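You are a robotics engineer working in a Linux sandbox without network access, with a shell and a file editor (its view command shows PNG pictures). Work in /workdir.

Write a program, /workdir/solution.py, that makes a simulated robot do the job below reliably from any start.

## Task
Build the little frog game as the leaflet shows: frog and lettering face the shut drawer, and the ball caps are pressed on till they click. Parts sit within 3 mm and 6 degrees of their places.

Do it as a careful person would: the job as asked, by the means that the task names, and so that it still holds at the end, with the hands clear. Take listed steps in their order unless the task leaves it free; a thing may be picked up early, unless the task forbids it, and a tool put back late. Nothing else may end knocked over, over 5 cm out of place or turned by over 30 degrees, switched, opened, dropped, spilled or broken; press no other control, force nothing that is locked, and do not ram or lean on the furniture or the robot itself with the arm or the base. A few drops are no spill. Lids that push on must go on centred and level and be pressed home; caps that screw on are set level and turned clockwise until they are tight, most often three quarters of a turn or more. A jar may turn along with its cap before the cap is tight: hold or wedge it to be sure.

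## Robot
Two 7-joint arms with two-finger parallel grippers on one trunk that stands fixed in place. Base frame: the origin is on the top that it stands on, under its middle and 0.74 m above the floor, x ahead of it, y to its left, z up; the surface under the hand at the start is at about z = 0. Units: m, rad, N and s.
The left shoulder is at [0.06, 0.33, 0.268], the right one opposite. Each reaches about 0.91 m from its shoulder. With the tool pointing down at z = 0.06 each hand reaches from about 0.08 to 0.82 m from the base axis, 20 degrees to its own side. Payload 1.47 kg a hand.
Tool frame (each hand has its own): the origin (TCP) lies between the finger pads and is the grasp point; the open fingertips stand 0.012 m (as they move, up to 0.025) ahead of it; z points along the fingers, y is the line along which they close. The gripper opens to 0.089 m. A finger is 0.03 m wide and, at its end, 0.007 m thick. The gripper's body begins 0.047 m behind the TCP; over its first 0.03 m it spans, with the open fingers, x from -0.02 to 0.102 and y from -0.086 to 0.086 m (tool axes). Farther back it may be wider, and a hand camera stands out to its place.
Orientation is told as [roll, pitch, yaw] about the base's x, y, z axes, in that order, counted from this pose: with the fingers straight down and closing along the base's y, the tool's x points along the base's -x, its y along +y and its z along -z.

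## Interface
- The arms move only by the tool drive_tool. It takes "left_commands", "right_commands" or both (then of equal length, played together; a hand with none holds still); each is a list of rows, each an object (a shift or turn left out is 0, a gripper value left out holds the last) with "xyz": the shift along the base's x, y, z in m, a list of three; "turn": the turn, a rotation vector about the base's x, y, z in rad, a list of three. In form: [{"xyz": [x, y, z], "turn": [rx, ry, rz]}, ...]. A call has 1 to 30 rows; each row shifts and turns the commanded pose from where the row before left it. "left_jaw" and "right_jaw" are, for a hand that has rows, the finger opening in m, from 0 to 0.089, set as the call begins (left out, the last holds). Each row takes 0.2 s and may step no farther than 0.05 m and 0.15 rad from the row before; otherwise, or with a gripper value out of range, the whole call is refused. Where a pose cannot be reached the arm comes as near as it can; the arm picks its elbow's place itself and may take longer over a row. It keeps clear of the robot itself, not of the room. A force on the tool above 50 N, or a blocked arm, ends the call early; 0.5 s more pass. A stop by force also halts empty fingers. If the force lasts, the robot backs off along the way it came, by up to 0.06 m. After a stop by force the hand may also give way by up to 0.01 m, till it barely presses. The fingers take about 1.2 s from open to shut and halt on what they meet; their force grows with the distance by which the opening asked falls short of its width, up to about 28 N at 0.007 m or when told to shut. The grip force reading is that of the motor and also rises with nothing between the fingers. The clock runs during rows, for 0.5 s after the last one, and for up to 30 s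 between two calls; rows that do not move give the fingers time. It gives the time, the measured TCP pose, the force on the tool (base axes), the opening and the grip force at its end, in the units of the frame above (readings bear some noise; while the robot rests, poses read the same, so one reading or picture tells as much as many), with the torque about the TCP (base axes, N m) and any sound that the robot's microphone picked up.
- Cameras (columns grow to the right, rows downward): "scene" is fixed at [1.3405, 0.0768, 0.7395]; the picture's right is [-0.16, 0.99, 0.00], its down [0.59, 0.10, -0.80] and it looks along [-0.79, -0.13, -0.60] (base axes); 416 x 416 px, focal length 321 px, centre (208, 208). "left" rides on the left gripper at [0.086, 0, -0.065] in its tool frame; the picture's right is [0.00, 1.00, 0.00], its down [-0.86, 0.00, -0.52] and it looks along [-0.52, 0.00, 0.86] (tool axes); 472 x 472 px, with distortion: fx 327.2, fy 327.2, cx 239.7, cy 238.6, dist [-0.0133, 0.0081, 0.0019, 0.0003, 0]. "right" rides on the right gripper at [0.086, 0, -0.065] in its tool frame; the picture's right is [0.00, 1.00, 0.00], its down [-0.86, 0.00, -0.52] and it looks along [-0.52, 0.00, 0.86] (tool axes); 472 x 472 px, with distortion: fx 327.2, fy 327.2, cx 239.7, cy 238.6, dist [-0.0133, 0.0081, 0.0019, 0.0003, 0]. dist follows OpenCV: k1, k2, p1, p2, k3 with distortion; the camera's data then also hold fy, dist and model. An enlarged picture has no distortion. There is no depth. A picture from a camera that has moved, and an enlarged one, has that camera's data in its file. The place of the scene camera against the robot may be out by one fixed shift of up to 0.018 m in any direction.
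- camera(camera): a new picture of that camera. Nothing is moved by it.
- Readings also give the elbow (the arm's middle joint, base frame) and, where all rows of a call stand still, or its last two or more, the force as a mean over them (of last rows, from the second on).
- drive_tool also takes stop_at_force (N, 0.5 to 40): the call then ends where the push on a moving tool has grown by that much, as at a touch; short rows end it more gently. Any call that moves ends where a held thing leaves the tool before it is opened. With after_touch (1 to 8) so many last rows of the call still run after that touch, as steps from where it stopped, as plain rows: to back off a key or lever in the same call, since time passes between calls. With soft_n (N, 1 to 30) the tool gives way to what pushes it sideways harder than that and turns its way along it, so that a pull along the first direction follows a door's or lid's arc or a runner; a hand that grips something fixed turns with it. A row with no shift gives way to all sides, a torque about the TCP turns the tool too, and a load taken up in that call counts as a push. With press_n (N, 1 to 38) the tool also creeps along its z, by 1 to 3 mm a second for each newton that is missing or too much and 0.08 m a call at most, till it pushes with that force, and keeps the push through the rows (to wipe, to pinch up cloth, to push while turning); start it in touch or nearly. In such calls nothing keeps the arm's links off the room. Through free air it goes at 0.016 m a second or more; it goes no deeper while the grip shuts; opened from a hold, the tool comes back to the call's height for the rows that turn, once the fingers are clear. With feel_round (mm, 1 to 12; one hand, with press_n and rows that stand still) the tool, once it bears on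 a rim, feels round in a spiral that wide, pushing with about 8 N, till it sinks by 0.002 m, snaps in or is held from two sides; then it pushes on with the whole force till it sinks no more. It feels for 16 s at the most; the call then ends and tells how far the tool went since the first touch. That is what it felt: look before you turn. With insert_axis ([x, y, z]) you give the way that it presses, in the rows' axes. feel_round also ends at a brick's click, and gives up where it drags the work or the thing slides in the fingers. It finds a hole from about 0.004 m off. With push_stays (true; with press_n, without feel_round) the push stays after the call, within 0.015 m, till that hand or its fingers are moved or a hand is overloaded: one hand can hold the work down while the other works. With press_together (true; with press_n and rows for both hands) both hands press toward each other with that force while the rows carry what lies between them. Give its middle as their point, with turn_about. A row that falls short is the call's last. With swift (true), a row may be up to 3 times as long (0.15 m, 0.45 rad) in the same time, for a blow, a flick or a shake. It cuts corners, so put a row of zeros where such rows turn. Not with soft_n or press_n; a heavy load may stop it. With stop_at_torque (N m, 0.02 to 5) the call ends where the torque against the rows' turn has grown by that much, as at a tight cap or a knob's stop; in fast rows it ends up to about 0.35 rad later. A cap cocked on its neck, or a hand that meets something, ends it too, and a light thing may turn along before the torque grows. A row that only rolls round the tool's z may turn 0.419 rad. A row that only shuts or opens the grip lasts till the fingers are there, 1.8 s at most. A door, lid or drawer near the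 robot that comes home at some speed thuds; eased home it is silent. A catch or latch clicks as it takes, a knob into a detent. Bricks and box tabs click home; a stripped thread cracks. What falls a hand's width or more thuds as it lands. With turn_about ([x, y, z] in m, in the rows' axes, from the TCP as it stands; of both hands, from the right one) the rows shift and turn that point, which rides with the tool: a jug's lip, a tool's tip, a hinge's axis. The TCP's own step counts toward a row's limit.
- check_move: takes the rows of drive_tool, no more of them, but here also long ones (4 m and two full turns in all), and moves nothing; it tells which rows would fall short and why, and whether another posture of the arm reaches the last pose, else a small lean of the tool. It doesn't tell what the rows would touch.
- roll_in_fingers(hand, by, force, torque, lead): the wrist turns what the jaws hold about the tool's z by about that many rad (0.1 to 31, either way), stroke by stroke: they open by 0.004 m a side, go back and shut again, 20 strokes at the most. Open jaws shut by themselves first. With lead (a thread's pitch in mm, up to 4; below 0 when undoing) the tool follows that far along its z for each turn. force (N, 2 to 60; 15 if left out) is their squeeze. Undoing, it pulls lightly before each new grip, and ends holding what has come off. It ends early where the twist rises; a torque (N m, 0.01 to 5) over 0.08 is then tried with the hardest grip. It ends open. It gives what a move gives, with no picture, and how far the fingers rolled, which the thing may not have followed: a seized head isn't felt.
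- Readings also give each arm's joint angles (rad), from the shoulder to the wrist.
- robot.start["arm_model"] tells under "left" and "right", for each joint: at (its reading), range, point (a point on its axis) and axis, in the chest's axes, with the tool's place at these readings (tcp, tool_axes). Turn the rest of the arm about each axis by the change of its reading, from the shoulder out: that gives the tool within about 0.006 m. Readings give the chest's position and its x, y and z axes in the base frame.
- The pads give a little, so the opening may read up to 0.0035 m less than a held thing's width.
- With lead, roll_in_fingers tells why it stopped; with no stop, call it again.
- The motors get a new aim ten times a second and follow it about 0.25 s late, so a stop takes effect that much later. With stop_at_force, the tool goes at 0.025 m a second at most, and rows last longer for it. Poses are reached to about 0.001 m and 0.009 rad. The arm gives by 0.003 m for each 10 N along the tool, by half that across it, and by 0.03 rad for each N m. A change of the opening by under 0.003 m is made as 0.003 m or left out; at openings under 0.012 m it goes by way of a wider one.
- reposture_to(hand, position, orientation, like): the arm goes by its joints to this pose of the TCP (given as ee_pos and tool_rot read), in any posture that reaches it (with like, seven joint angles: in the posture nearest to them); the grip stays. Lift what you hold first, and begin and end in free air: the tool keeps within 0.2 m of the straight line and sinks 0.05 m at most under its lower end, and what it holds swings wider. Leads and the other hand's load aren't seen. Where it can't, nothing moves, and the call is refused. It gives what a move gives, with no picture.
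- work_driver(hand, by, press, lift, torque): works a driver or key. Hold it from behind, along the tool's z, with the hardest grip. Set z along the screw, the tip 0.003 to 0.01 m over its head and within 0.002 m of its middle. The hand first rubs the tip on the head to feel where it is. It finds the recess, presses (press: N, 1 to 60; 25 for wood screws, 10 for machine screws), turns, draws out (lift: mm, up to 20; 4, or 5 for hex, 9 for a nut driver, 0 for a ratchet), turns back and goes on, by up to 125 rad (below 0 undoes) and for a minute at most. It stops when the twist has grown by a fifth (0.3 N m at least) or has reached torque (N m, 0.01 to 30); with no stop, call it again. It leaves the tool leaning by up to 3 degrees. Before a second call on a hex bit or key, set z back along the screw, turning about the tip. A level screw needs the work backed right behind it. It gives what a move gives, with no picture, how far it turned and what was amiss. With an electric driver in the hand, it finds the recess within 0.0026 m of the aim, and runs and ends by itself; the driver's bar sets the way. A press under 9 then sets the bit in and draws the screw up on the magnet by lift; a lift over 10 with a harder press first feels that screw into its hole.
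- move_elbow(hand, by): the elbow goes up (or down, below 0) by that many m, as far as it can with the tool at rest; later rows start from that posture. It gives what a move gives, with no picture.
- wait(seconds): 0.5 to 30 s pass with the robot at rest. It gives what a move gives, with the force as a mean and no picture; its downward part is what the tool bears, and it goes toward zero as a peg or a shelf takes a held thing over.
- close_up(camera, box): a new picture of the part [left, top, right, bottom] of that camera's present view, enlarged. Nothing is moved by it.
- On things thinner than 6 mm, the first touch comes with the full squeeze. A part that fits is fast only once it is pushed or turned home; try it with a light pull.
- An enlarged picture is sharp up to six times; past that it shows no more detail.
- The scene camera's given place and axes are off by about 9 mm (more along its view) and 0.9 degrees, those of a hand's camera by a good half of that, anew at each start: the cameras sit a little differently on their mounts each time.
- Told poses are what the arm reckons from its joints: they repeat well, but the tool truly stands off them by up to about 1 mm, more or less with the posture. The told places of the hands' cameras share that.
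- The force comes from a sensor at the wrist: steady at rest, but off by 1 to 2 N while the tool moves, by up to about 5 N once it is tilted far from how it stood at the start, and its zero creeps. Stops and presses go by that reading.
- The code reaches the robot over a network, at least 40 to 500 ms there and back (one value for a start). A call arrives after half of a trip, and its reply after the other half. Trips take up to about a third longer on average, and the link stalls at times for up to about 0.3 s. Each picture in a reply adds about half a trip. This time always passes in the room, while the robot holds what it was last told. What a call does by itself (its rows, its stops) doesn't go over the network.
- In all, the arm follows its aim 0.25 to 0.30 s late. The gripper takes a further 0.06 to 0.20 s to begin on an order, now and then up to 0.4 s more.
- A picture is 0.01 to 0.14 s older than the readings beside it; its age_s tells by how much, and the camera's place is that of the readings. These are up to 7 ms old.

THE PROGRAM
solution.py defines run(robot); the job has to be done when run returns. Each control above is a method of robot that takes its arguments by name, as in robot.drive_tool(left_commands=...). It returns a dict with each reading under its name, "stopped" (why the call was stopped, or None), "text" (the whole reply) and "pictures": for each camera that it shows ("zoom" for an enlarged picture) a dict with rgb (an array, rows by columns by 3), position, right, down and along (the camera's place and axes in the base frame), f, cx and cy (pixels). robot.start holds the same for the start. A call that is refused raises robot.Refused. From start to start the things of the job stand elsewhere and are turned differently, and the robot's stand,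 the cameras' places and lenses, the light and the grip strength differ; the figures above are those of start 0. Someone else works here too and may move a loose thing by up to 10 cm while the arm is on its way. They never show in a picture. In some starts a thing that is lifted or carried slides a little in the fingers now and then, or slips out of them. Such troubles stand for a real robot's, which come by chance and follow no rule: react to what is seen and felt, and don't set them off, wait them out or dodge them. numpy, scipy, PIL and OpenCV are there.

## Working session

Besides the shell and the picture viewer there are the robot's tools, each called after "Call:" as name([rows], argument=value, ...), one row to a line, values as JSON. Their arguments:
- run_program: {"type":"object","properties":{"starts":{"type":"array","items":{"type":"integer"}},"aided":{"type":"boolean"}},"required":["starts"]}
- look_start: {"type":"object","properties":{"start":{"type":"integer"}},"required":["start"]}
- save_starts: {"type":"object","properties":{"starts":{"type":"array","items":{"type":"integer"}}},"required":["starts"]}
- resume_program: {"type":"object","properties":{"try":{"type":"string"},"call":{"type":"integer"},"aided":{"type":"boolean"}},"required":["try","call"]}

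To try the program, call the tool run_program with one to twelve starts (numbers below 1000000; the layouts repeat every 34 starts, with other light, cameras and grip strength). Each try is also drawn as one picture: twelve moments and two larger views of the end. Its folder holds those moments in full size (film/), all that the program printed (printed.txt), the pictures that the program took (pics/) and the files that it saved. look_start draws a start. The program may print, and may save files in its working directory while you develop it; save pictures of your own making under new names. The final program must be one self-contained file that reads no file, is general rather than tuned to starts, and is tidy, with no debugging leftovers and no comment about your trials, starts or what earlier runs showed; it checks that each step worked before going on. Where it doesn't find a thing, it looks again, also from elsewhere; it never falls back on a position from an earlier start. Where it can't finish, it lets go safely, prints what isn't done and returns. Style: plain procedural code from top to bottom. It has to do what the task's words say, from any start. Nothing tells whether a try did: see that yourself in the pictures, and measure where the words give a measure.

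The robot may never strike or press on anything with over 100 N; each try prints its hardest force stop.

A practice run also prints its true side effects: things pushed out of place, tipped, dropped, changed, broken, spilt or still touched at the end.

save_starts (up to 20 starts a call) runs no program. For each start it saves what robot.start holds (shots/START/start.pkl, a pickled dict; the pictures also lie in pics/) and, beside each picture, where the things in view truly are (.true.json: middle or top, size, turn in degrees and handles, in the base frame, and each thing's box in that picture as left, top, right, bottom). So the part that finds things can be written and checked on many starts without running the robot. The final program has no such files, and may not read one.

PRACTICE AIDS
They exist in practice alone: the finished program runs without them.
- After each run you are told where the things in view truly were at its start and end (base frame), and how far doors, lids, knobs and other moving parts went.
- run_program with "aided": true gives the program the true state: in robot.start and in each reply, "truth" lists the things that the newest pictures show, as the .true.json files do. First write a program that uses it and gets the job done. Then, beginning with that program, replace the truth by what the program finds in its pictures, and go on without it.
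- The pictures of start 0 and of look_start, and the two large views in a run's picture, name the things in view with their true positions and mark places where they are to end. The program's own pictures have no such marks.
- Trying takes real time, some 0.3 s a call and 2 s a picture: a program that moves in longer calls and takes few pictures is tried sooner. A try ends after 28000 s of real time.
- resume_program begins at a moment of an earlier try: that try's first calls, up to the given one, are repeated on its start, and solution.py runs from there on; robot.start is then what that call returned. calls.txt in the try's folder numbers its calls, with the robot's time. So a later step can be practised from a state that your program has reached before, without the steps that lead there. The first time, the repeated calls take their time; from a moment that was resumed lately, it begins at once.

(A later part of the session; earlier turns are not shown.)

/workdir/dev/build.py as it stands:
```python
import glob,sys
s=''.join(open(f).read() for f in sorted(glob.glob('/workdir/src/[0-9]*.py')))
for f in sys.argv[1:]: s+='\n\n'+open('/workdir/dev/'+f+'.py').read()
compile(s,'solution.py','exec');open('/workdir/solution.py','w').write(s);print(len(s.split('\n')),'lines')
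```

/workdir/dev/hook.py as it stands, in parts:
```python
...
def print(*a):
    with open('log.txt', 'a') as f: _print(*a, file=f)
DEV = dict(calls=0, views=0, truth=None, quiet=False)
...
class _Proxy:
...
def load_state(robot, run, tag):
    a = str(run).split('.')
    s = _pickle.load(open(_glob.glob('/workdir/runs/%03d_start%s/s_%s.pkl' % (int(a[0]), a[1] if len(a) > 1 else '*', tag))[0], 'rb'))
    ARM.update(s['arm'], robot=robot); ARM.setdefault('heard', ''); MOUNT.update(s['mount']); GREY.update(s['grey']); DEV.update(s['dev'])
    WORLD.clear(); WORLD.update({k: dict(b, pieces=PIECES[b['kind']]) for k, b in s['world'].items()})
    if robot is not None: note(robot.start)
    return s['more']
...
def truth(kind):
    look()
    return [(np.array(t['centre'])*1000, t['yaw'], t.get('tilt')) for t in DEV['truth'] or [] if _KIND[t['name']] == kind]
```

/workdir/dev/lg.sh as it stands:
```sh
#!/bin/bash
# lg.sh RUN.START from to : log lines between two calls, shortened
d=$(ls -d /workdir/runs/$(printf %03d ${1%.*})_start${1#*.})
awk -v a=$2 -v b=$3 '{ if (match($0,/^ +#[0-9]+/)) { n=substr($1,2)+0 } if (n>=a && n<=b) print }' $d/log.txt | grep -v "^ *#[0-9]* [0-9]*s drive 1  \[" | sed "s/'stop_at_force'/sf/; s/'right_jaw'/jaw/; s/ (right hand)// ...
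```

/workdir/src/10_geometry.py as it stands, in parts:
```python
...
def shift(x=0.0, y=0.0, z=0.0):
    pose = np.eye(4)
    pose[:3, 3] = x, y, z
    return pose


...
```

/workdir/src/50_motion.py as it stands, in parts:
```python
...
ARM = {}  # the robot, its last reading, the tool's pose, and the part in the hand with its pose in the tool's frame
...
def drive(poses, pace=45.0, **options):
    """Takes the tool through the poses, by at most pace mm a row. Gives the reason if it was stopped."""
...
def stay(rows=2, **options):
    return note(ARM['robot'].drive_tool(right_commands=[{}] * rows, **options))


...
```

```bash
cd /workdir && python - <<'EOF'
import glob,re,numpy as np
for d in sorted(glob.glob('runs/027_start*'),key=lambda d:int(d.split('start')[1])):
    L=open(d+'/log.txt').read().split('\n');part='';call='';out=[];pr=[]
    for i,l in enumerate(L):
        m=re.match(r'\s+#(\d+)',l);call=m.group(1) if m else call
        if l.startswith('  * grasp'): part=re.match(r'  \* grasp (\D+( \d )?)',l).group(1).strip();k=0
        if l.startswith('  * hold 3'):
            k+=1
            r=[(float(x.split()[4]),np.array(x.split('[')[1].rstrip(']').split(),float)) for x in L[i:i+3]]
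            b=r[0]
            for x,bar in zip(r[1:],(.08,.15)):
                if x[0]>b[0]+bar:b=x
            if k<3 and (b is not r[0] or b[0]<0.66 or abs(b[1][:3]).max()>1.7): out.append('%s#%s %.2f>%.2f %s'%(part,call,r[0][0],b[0],b[1][[0,1,2,4]]))
        if 'HEARD snap' in l: pr.append('snap@#%s%s'%(call,re.search(r'\{.*\}',l).group(0)[-14:]))
        if l.startswith('  * touch') or l.startswith('  * pressed'): pr.append(l[4:].replace('pressed','p'))
    print(d[-7:],' | '.join(out));print('     ',', '.join(pr))
EOF
```

```text
_start0 cap#233 0.57>0.57 [-0.4  0.4  0.7  0.7]
      touch 1.25, snap@#241{'press_n': 9}, p 9 0.05, snap@#270t_jaw': 0.033}, touch 1.16, p 9 1.16
_start1 back -#199 0.94>0.94 [ 1.  -0.5  2.7 -0.3] | cap#256 0.55>0.66 [-1.7 -0.7  2.6  2.9]
      touch 1.15, p 9 0.75, snap@#265'press_n': 16}, p 16 -0.35, snap@#282t_jaw': 0.033}, touch 0.68, p 9 0.58
_start2 frog -#42 0.57>0.57 [-0.8  1.  -0.2 -0.5] | bridge#176 0.65>0.65 [-0.7  1.3  0.4 -0. ] | cap#330 0.54>0.65 [-6.3  0.7  6.3 -1.4] | cap#333 0.63>0.63 [-0.2  0.1 -0.1 -0. ]
      snap@#380_at_force': 3}, touch 0.41, p 9 -0.19, touch 1.07, p 9 0.67, snap@#407'press_n': 16}, p 16 -0.03
_start3 frog#38 0.69>0.69 [ 1.3 -0.   1.9 -0.9]
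      touch 1.64, snap@#322{'press_n': 9}, p 9 0.54, snap@#351t_jaw': 0.033}, touch 1.9, p 9 1.9
_start4 bridge#130 0.57>0.75 [ 5.4  1.4 -3.5 -1.8] | post#164 0.71>0.81 [ 1.4  1.  -0.2 -4.2] | post#180 0.75>0.85 [-1.5  1.   1.7 -1.7] | back -#216 0.94>0.94 [0.1 0.1 2.3 0.2] | side#287 0.77>0.97 [ 1.4  1.2 11.3 -1.1] | side#349 0.78>0.96 [ 5.6  1.2  8.2 -3.7] | cap#394 0.31>0.61 [15.4  1.9 -6.7 -9.2] | cap#399 0.27>0.70 [-13.   -0.4   8.3  14.9] | cap#419 0.33>0.55 [-1.8  1.1 -0.2  9.1] | cap#438 0.53>0.53 [0.4 0.8 0.5 0.2] | cap#442 0.50>0.64 [-0.2  0.4 -1.9  8.9] | cap#459 0.64>0.75 [ 2.6  1.  -4.   8.1] | cap#518 0.59>0.68 [-0.5  1.  -0.5  2.1] | cap#630 0.64>0.64 [-0.2  0.6 -0.   0. ]
      
_start5 frog#101 0.42>0.89 [-0.1 -0.4  1.3 -0.4] | side#260 0.87>0.96 [-2.1 -0.9  4.  -1.4] | side#303 0.86>0.95 [-2.7 -1.   4.2 -1.2] | cap#320 0.60>0.60 [ 0.2 -0.9  1.1  0.3] | cap#355 0.75>0.87 [-3.3 -1.2 -0.2  9.7]
      snap@#322t_jaw': 0.033}, touch 1.51, p 9 1.51
_start6 side#241 0.95>0.95 [-1.9 -0.6 -1.1  0.1]
      touch 1.42, p 9 0.92, snap@#278'press_n': 16}, p 16 -0.08
_start7 frog -#36 0.56>0.71 [ 2.8 -1.2 -1.5 -4.6] | drawer#60 0.84>0.92 [ 1.3 -0.1 -1.8 -1.4] | frog#87 0.73>0.73 [ 0.2 -0.6  2.2 -0.5] | bridge#119 0.67>0.79 [  7.5  -1.    5.  -13.5] | cap#297 0.63>0.63 [-1.2 -0.9  1.   0.4] | cap#396 0.58>0.95 [ 0.6 -1.1  6.1 -4.2]
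      touch 1.89, snap@#305{'press_n': 9}, p 9 0.59
_start9 cap#237 0.28>0.41 [1.  0.8 5.3 1. ] | cap#241 0.53>0.53 [-0.9 -0.1 -1.3 -0.1] | cap#294 0.37>0.50 [ 3.   0.7  3.2 -5.3] | cap#298 0.34>0.50 [-5.4 -0.6 -2.6 14.9] | cap#317 0.34>0.53 [ 3.4  0.7  2.4 -6. ] | cap#320 0.36>0.36 [ 0.5  0.2  0.2 -0.3] | cap#377 0.47>0.55 [ 1.7  0.6  2.8 -3.7] | cap#381 0.41>0.41 [ 0.3 -0.1 -0.2 -0.5] | cap#414 0.26>0.55 [ 3.8  1.5  1.9 -3.6] | cap#418 0.56>0.56 [-2.2  0.2 -0.6  0.4]
      touch 1.0, snap@#434{'press_n': 9}, p 9 -0.2, snap@#451t_jaw': 0.033}, touch 1.29, p 9 1.19
start10 frog#36 0.59>0.59 [-0.4  0.3 -0.5 -0.3]
      snap@#280t_jaw': 0.033}, snap@#296t_jaw': 0.033}, touch 1.59, p 9 1.49
start11 bridge#97 0.79>0.79 [ 2.2 -0.1  0.1  0. ] | bridge#115 0.65>0.65 [ 2.2 -0.2  0.4  0.2] | cap#278 0.79>0.79 [ 1.9 -0.1  0.1 -0.1]
      touch 1.67, snap@#263{'press_n': 9}, p 9 0.47, snap@#285_at_force': 3}, touch 0.71, p 9 0.61
start12 frog -#37 0.56>0.56 [ 1.1 -0.5  0.1  0.4] | frog#127 0.46>0.68 [ 3.2 -0.8  0.4  1.7] | wheel#207 0.96>0.96 [ 1.8 -0.8 -0.1 -0.1] | side#240 0.95>0.95 [ 2.4 -1.  -0.6 -0.5] | side#256 0.95>0.95 [ 2.7 -1.1 -0.  -0.7] | cap#302 0.85>0.85 [ 2.  -0.8  0.   0.1]
      touch 1.53, snap@#285{'press_n': 9}, p 9 0.53, snap@#304t_jaw': 0.033}
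```

```bash
cd /workdir && dev/lg.sh 27.0 232 241 "view\|hold"; echo; dev/lg.sh 27.0 268 278 "view\|hold"; echo;  dev/lg.sh 27.3 349 358 "view\|hold"; cat > dev/t.py <<'EOF'
def run(robot):
    load_state(_Proxy(robot),'27.0','cap2')
    for f in (16,23,30,38,38):
        stay(7,press_n=f)
    drive([shift(z=45) @ ARM['tool']], pace=15)
    print(truth('cap'), [t for t in DEV['truth'] if t['name']=='ball cap'])
EOF
python dev/build.py hook t; grep -n "press_n\|^27[0-9]" runs/027_start0/calls.txt | head -12
```

```text
 * refit case right 0.9 68 [-0.9 -0.9 0.1 0. 0.1 -0.2]
 #234 645s drive 2 {sf: 6} [261.9 -69.5 188.1] F [-0.7 0.9 0.9] w 24.4 j [0.5 -0.2] stopped in row 2: FORCE
 * follow [-0.8 -0.3 -0.5 -0.1 0.4 -0.4]
 #235 647s drive 2 {jaw: 0.033} [262.8 -69.3 187.6] F [-0.4 0.6 -0.7] w 33.2 j [0.5 -0.2] 
 #237 651s drive 4 {sf: 15} [240.6 -18.6 186.5] F [-0.4 0.4 -0.9] w 33.2 j [0.5 -0.2] 
 #238 657s drive 24 {jaw: 0.0} [268.3 -81.9 257.4] F [0. 0. 0.1] w 0.0 j [0.3 -0.1] 
 * refit case right 0.78 62 [0.5 1.2 0.2 0. 0. 0.3]
 * confirm cap 1 0.96 [-0.6 0.2 0. -0.1 0. -0.1]
 #240 660s drive 2 {sf: 3} [267.4 -83.3 228.8] F [-0.6 -0.3 1. ] w 0.0 j [0.3 -0.1] stopped in row 2: FORCE
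 * touch 1.25
 #241 662s drive 7 {'press_n': 9} [267.4 -83.1 227.6] F [-3.6 -4. 10.8] w 0.0 j [0.3 -0.1] HEARD snap
 * pressed 9 0.05

 #269 747s drive 2 {sf: 6} [431.6 64. 187.7] F [-1.8 0.5 3.8] w 24.4 j [0.1 -0.8] 
 * follow [-0.6 -0.1 -0.5 -0.3 0.4 -0.2]
 #270 749s drive 2 {jaw: 0.033} [431.7 64. 187.7] F [-0.8 0.8 -0.3] w 33.2 j [0.1 -0.8] HEARD snap
 #272 754s drive 4 {sf: 15} [397.5 106.5 185.7] F [-0.6 0.5 -0.2] w 33.2 j [0.1 -0.9] 
 #273 760s drive 25 {jaw: 0.0} [439.8 54.1 256.5] F [-0.2 0.1 0.3] w 0.0 j [0.1 0. ] 
 * refit case right 0.88 173 [0.2 0.6 -0. -0. 0. -0.1]
 * confirm cap 2 0.95 [-0.4 0.5 0. -0. -0. -0.1]
 #275 763s drive 2 {sf: 3} [440. 52.1 228.4] F [-0.5 -0.5 1.1] w 0.0 j [0.1 0. ] stopped in row 2: FORCE
 * touch 1.16
 #276 765s drive 7 {'press_n': 9} [440.2 52.3 228.4] F [-3.2 -3.3 8.3] w 0.0 j [0.1 0. ] 
 * pressed 9 1.16
 #277 767s drive 3 [439.5 52. 268.2] F [-0.3 -0.1 0. ] w 0.0 j [0.1 0. ] 
 * refit case right 0.88 153 [0.1 0.1 0.1 -0. -0. -0. ]
 * confirm cap 2 0.95 [0. -0.3 -0. -0. -0. -0. ]
 * seated cap 2 None

 #350 1008s drive 2 {sf: 6} [453.3 171.7 196.1] F [0. -0.7 0.7] w 24.1 j [0.1 -1.2] stopped in row 2: FORCE
 * follow [-1.2 0.2 -1. 0. 0.2 -0.2]
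 #351 1009s drive 2 {jaw: 0.033} [453. 171.8 195.8] F [-0.3 -0.1 -0.6] w 33.5 j [0.1 -1.2] HEARD snap
 #353 1014s drive 4 {sf: 15} [415.8 187. 234.6] F [0. 0. -1.1] w 33.5 j [0.1 -1.2] 
 #354 1019s drive 22 {jaw: 0.0} [471.4 164.8 257.3] F [0. -0.4 -1. ] w 0.0 j [0.1 0. ] 
 * refit case right 0.92 172 [0.1 -0.2 -0.2 0. -0. -0. ]
 * confirm cap 2 0.95 [0.7 0.6 0. -0. 0. -0.1]
 #356 1022s drive 2 {sf: 3} [471. 164.8 229.1] F [-0.3 -0.6 0.3] w 0.0 j [0.1 0. ] stopped in row 2: FORCE
 * touch 1.9
 #357 1025s drive 7 {'press_n': 9} [471.1 164.9 229.1] F [-2.2 -3.2 8.9] w 0.0 j [0.1 0. ] 
 * pressed 9 1.9
 #358 1027s drive 4 [470.4 164.7 267.1] F [-0.1 0. -0.6] w 0.0 j [0.1 0. ] 
1738 lines
270:270 749.3 s drive_tool
271:271 750.6 s drive_tool
272:272 753.8 s drive_tool
273:273 759.8 s drive_tool
274:274 760.2 s close_up
275:275 763.1 s drive_tool
276:276 765.4 s drive_tool
277:277 767.1 s drive_tool
278:278 767.5 s close_up
279:279 769.2 s drive_tool
```

```bash
cd /workdir && wc -l src/*.py && cat dev/t.py
```

```text
  116 src/10_geometry.py
  169 src/20_models.py
  214 src/30_vision.py
  105 src/40_search.py
  249 src/50_motion.py
  188 src/60_survey.py
  160 src/70_grasps.py
  119 src/75_lane.py
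  179 src/80_handling.py
  173 src/90_steps.py
 1672 total
def run(robot):
    load_state(_Proxy(robot),'27.0','cap2')
    for f in (16,23,30,38,38):
        stay(7,press_n=f)
    drive([shift(z=45) @ ARM['tool']], pace=15)
    print(truth('cap'), [t for t in DEV['truth'] if t['name']=='ball cap'])
```

```bash
cd /workdir && cat src/00* src/10* src/20* 2>/dev/null
```

```text
"""Builds the little frog game in the order of its leaflet.

Every part is known by a model made of convex pieces. It is found by matching
that model to the colours and edges in the pictures, taken with a grasp that
fits both where it lies and where it goes, measured again in the hand, put in
by feel and then checked in its place. The right arm does the work.

Lengths are in mm, angles in rad, and poses are 4 x 4 matrices.
"""
import bisect
import functools
import itertools

import cv2
import numpy as np
from numpy.linalg import inv, norm
from scipy import ndimage, optimize, sparse, spatial
from scipy.spatial.transform import Rotation

PI = np.pi
DEG = PI / 180
X_AXIS, Y_AXIS, Z_AXIS = np.eye(3)


# ---------------------------------------------------------------- geometry

def shift(x=0.0, y=0.0, z=0.0):
    pose = np.eye(4)
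    pose[:3, 3] = x, y, z
    return pose


def spin(vector):
    pose = np.eye(4)
    pose[:3, :3] = cv2.Rodrigues(np.asarray(vector, float))[0]
    return pose


def frame(axes, place):
    pose = shift(*place)
    pose[:3, :3] = Rotation.from_matrix(axes).as_matrix()
    return pose


def twist(six):
    return shift(*six[:3]) @ spin(six[3:])


def flat(x, y, yaw, z=0.0):
    return shift(x, y, z) @ spin(yaw * Z_AXIS)


def carry(pose, points):
    return np.asarray(points, float) @ pose[:3, :3].T + pose[:3, 3]


def turn_between(first, second):
    """The rotation vector, in base axes, that turns one pose into the other."""
    return Rotation.from_matrix(second[:3, :3] @ first[:3, :3].T).as_rotvec()


def yaw_of(pose):
    return np.arctan2(pose[1, 0], pose[0, 0])


def unit(vectors):
    return vectors / (norm(vectors, axis=-1, keepdims=True) + 1e-12)


def ramp(values, low, high):
    return np.clip((values - low) / (high - low), 0, 1)


def level_grid(middle, reach, step):
    steps = np.arange(-int(reach / step), int(reach / step) + 1) * step
    return np.stack(np.meshgrid(steps, steps, [0], indexing='ij'), -1)[:, :, 0] + np.asarray(middle, float)


def solid(colour, points):
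    points = np.asarray(points, float)
    hull = spatial.ConvexHull(points)
    middle = points.mean(0)
    return dict(colour=colour, corners=points, faces=hull.simplices, middle=middle,
                planes=np.unique(hull.equations.round(6), axis=0),
                radius=norm(points - middle, axis=1).max())


def box(colour, xs, ys, zs, pose=np.eye(4)):
    return solid(colour, carry(pose, list(itertools.product(xs, ys, zs))))


def slab(colour, outline, half):
    """An outline in x and z, as thick along y as twice half."""
    return solid(colour, [(x, y, z) for x, z in outline for y in (-half, half)])


def lathe(colour, profile, pose=np.eye(4), sides=24):
    angles = np.arange(sides) * 2 * PI / sides
    return solid(colour, carry(pose, [(r * np.cos(a), r * np.sin(a), z) for r, z in profile for a in angles]))


def egg(colour, middle, radii, tilt=0.0):
    profile = [(np.sin(a), np.cos(a)) for a in np.linspace(0.15, PI - 0.15, 9)]
    return lathe(colour, profile, shift(*middle) @ spin(tilt * X_AXIS) @ np.diag([*radii, 1]), 18)


def skin(pieces, spacing=4.0):
    """Points all over the surface of the pieces."""
    points = [piece['corners'] for piece in pieces]
    for piece in pieces:
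        for a, b, c in piece['corners'][piece['faces']]:
            count = int(max(norm(b - a), norm(c - a), norm(c - b)) / spacing) + 1
            i, j = np.triu_indices(count + 1)
            points.append(a + np.outer(i, b - a) / count + np.outer(j - i, c - a) / count)
    points = np.vstack(points)
    return points[np.unique(np.round(points / spacing * 1.3), axis=0, return_index=True)[1]]


# ---------------------------------------------------------------- the parts

FLOOR, DECK = 9.0, 58.0
SHORT_TOP, TALL_TOP, PIN_TOP = 93.0, 168.0, 177.0
LEAN = 1 / np.tan(60 * DEG)  # how far the leaflet's face leans back for each mm of height
SIDES = (-1, 1)
ALONG_X, ALONG_Y = spin(PI / 2 * Y_AXIS), spin(PI / 2 * X_AXIS)


def case_pieces():
    """Origin on the table under the middle; the opening faces -y."""
    pieces = [box('green', (-120, 120), (-110, 110), (3, FLOOR)),
              box('green', (-120, 120), (100, 110), (FLOOR, DECK - 12))]
    pieces += [box('green', (s * 100, s * 120), (-110, 110), (FLOOR, DECK - 12)) for s in SIDES]
    pieces += [box('cream', (-120, 120), (-110, 110), (DECK - 12, DECK))]
    pieces += [lathe('hole', [(16, DECK), (16, DECK + 0.02)], shift(x, y)) for x in (-68, 0, 68) for y in (-64, 2, 64)]
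    sockets = [(x + s * 23.5, 2, 4.2, 4.6) for x in (-68, 68) for s in SIDES] + [(s * 26, -64, 4.6, 6.6) for s in SIDES]
    pieces += [box('hole', (x - w, x + w), (y - d, y + d), (DECK, DECK + 0.02)) for x, y, w, d in sockets]
    for s in SIDES:
        pieces += [box('green', (s * 98, s * 120), (-110, -88), (DECK, SHORT_TOP)),
                   box('green', (s * 98, s * 120), (88, 110), (DECK, TALL_TOP)),
                   lathe('steel', [(3.7, TALL_TOP), (3.7, PIN_TOP - 2), (2.6, PIN_TOP)], shift(s * 110, 100)),
                   lathe('steel', [(3, DECK), (3, DECK + 7), (1.8, DECK + 9)], shift(0, 2 + s * 22))]
    return pieces


def drawer_pieces():
    """Origin at the bottom, in the middle of the front plate's back; the knob faces -y."""
    flank = [(98, 0), (98, 185), (93, 195)]
    pieces = [solid('wood', [(s * x, y, z) for s in SIDES for x, y in flank for z in (0, 4)]),
              box('wood', (-93, 93), (190, 195), (4, 32))]
    for s in SIDES:
        pieces += [solid('wood', [(s * x, y, z) for x, y in flank + [(93, 0)] for z in (4, 32)]),
                   box('wood', (s * 31.5, s * 36.5), (0, 190), (4, 32))]
    knob = shift(0, -8, 19) @ ALONG_Y
    return pieces + [box('yellow', (-108, 108), (-7.8, 0), (0.5, 37)), lathe('red', [(5.5, 0), (5.5, 9)], knob),
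                     lathe('red', [(5.5, 9), (11, 13), (11, 20.5), (6.5, 23.5)], knob)]


def frog_pieces():
    """Origin under the middle of its plate; it faces -y."""
    pieces = [box('frog', (-23, 23), (-29, 29), (0, 10)), egg('frog', (0, 5, 29.5), (18, 24.5, 17), -0.58)]
    for s in SIDES:
        pieces += [egg('frog', (s * 16.3, 10.7, 21), (6.3, 16.4, 9.7), -0.1), egg('frog', (s * 12, -17, 21), (3.7, 3.7, 12))]
    pieces += [egg('frog', (0, -18.4, 38), (16.4, 16.7, 5.4), 0.16), egg('red', (0, -9.4, 45), (13.9, 11.5, 7.4)),
               egg('frog', (0, -14.1, 56), (17.8, 18.8, 6), -0.49)]
    return pieces + [egg('yellow', (s * 10, -10, 61), (5, 5, 5)) for s in SIDES]


def peg(colour, x, half_x, half_y):
    return solid(colour, [(x + i * (half_x - cut), j * (half_y - cut), z)
                          for i in SIDES for j in SIDES for cut, z in ((0, 0), (0, -8), (2, -10))])


def bridge_pieces():
    """Origin between its shoulders."""
    ring = [[(r * np.cos(a), 17 + r * np.sin(a)) for r in (19, 29)] for a in np.linspace(0, PI, 9)]
    return ([peg('blue', s * 23.5, 3.6, 4) for s in SIDES]
            + [box('blue', (s * 19, s * 29), (-6, 6), (0, 17)) for s in SIDES]
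            + [slab('blue', first + second, 6) for first, second in zip(ring, ring[1:])])


def post_pieces():
    """Origin at its shoulder; the notch runs along x."""
    prongs = [solid('black', [(x, s * y, z) for x in (-6, 6) for y, z in ((3, 27), (9, 27), (9, 40), (6, 40), (3, 33))])
              for s in SIDES]
    return [peg('black', 0, 4, 6), box('black', (-6, 6), (-9, 9), (0, 27))] + prongs


def wheel_pieces():
    """Origin in its middle; the axle runs along x."""
    return ([lathe('steel', [(1.5, -31), (2.4, -29), (2.4, 29), (1.5, 31)], ALONG_X), lathe('red', [(4.9, -19), (4.9, 19)], ALONG_X)]
            + [box('red', (-16, 16), (-19, 19), (-1.3, 1.3), spin(s * PI / 4 * X_AXIS)) for s in SIDES])


def cap_pieces():
    """Origin under the middle of its foot."""
    return [lathe('red', [(12.5, 0), (12.5, 11), (7, 13)]),
            lathe('red', [(7, 13), (11, 18), (12.5, 24), (10.5, 31), (5.2, 35)])]


def back_pieces():
    """Origin in the middle of the bottom edge; the lettering faces -y."""
    arc = [(x, 132 - 147.3 + np.sqrt(147.3 ** 2 - x * x)) for x in np.linspace(-103, 103, 17)]
    return [slab('yellow', [(-103, 0), (103, 0)] + arc, 3), box('red', (-55, 55), (-3.2, -3), (72, 112))]


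def side_pieces():
    """Origin in the middle of the bottom edge; the tall end is at +x."""
    return [slab('yellow', [(-93, 0), (93, 0), (93, 98), (60, 94), (-93, 26)], 3)]


@functools.lru_cache(maxsize=64)
def hand_boxes(width):
    """Low and high corners of boxes that cover the gripper, in the tool's frame; the pads come first."""
    half, tip = width / 2, finger_tip(width)
    fingers = [(16, 7, 38.5, 0), (9, 14, 40, 8.5), (14, 17, 50, 39), (8, 28, 60, 45), (8, 48, 90, 58)]
    boxes = [((-x, x), (s * half, s * (half + y)), (tip - far, tip - near)) for x, y, far, near in fingers for s in SIDES]
    boxes += [((-24, 24), (-52, 52), (-100, -46)), ((-37, 37), (-52, 52), (-160, -100)), ((-46, 46), (-46, 46), (-230, -160)),
              ((-58, -24), (-16, 16), (-122, -78)), ((24, 112), (-16, 16), (-104, -78)), ((72, 112), (-16, 16), (-78, -62))]
    return np.sort(np.array(boxes, float), axis=2).transpose(2, 0, 1)


def finger_tip(width):
    """How far the finger tips stand ahead of the tool's origin at this opening."""
    return np.sqrt(55 ** 2 - (width / 2 - 9) ** 2) - 30


def hand_body(pose, width):
    low, high = hand_boxes(width)
    return dict(pose=pose, pieces=[box('hand', *zip(a, b)) for a, b in zip(low[:10], high[:10])]
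                + [box('hand', (-24, 24), (-52, 52), (-160, -46))])


def arm_body(chain, tool):
    """The arm's links and the hand's camera, as they hide things from the scene camera."""
    ball = egg('hand', (0, 0, 0), (52, 52, 52))['corners'][::5]
    ends = np.vstack([chain[[0, 3, 4, 6]], carry(tool, (0, 0, -150))])
    links = [solid('hand', np.vstack([first + ball, second + ball])) for first, second in zip(ends, ends[1:])]
    return dict(pose=np.eye(4), pieces=links + [box('hand', (24, 112), (-16, 16), (-104, -62), tool)])


PIECES = {'case': case_pieces(), 'drawer': drawer_pieces(), 'frog': frog_pieces(), 'bridge': bridge_pieces(),
          'post': post_pieces(), 'wheel': wheel_pieces(), 'cap': cap_pieces(), 'back': back_pieces(), 'side': side_pieces()}
PIECES['peg rack'] = [box('wood', (-127.5, 127.5), (-41, 41), (0, 15))]
PIECES['board rack'] = [box('wood', (-120, 120), (-70, 70), (0, 22))]
PIECES['leaflet'] = [solid('paper', [(x, y, z) for x in (-230, 230) for y, z in ((0, 0), (268 * LEAN, 268), (197, 0))])]
PIECES['robot'] = [box('steel', (-120, 85), (-33, 33), (0, 112)), lathe('steel', [(20, 0), (20, 500)])]
PIECES['robot'] += [lathe('steel', [(68, 0), (68, 330)], shift(60, s * 330)) for s in SIDES]

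SLOTS = {'peg rack': [('post', flat(x, 0, 0, 16)) for x in (-97.5, -47.5)] + [('bridge', flat(x, 0, PI / 2, 16)) for x in (22.5, 97.5)],
         'board rack': [('back', shift(0, 50, 4))] + [('side', shift(0, y, 4)) for y in (0, -50)]}
PARTS = ['drawer', 'frog', 'bridge 1', 'bridge 2', 'post 1', 'post 2', 'wheel', 'back', 'side 1', 'side 2', 'cap 1', 'cap 2']
WORLD = {}  # every known thing by name; a part that sits in the case or a rack also has that base and its seat there


def body_of(kind, pose):
    return dict(kind=kind, pose=pose, pieces=PIECES[kind])


def corners_of(body):
    return carry(body['pose'], np.vstack([piece['corners'] for piece in body['pieces']]))


def extent(body):
    """The middle of a body and the radius of a ball round it."""
    corners = corners_of(body)
    middle = (corners.min(0) + corners.max(0)) / 2
    return middle, norm(corners - middle, axis=1).max()


def contents(name):
    return [part for part, body in WORLD.items() if body.get('base') == name]


def filled(kind, pose):
    """A body with the parts that sit in it; a rack that isn't known yet is full."""
    slots = [(WORLD[part]['kind'], WORLD[part]['seat']) for part in contents(kind)] if kind in WORLD else SLOTS.get(kind, [])
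    extra = [solid(piece['colour'], carry(slot, piece['corners'])) for part, slot in slots for piece in PIECES[part]]
    return dict(kind=kind, pose=pose, pieces=PIECES[kind] + extra)


def move_base(name, pose):
    """Sets the pose of a thing, and of the parts that sit in it."""
    WORLD[name]['pose'] = pose
    for part in contents(name):
        WORLD[part]['pose'] = pose @ WORLD[part]['seat']
```

Call:
resume_program(try="027_start0", call=276, aided=true)

```text
start 0: the program ran to its end; ended at 780 s after 7 calls; force stops 0; side effects: none; picture: runs/028_start0/film.png
truly, at the start (base frame, m): game case middle [0.416, -0.094, 0.089], turned 38.0 degrees; back board middle [0.138, 0.074, 0.07], turned 135.0 degrees; side board middle [0.173, 0.11, 0.053], turned 135.0 degrees; side board middle [0.209, 0.145, 0.053], turned 135.0 degrees; frog middle [0.601, -0.443, 0.033], turned 111.0 degrees; mill post middle [0.368, 0.163, 0.03], turned 135.0 degrees; bridge middle [0.283, 0.247, 0.033], turned -135.0 degrees; mill post middle [0.332, 0.198, 0.03], turned 135.0 degrees; bridge middle [0.23, 0.301, 0.033], turned -135.0 degrees; mill wheel middle [0.632, -0.012, 0.015], turned -143.0 degrees; score drawer middle [0.693, -0.201, 0.019], turned -140.0 degrees; ball cap middle [0.454, -0.32, 0.013], turned 39.0 degrees; ball cap middle [0.808, -0.357, 0.013], turned -92.0 degrees; leaflet middle [0.452, -0.537, 0.133], turned 141.0 degrees
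truly, at the end (base frame, m): game case middle [0.416, -0.094, 0.089], turned 38.0 degrees; back board middle [0.356, -0.016, 0.124], turned 38.0 degrees; side board middle [0.33, -0.161, 0.107], turned 128.0 degrees; side board middle [0.502, -0.027, 0.107], turned 128.0 degrees; frog middle [0.417, -0.094, 0.091], turned 38.0 degrees; mill post middle [0.435, -0.16, 0.072], turned 38.0 degrees; bridge middle [0.361, -0.134, 0.075], turned -142.0 degrees; mill post middle [0.476, -0.128, 0.072], turned 38.0 degrees; bridge middle [0.468, -0.051, 0.075], turned -142.0 degrees; mill wheel middle [0.456, -0.145, 0.088], turned 38.0 degrees; score drawer middle [0.434, -0.116, 0.027], turned 38.0 degrees; ball cap middle [0.268, -0.083, 0.186], turned 94.0 degrees; ball cap middle [0.442, 0.052, 0.187], turned 116.0 degrees
```

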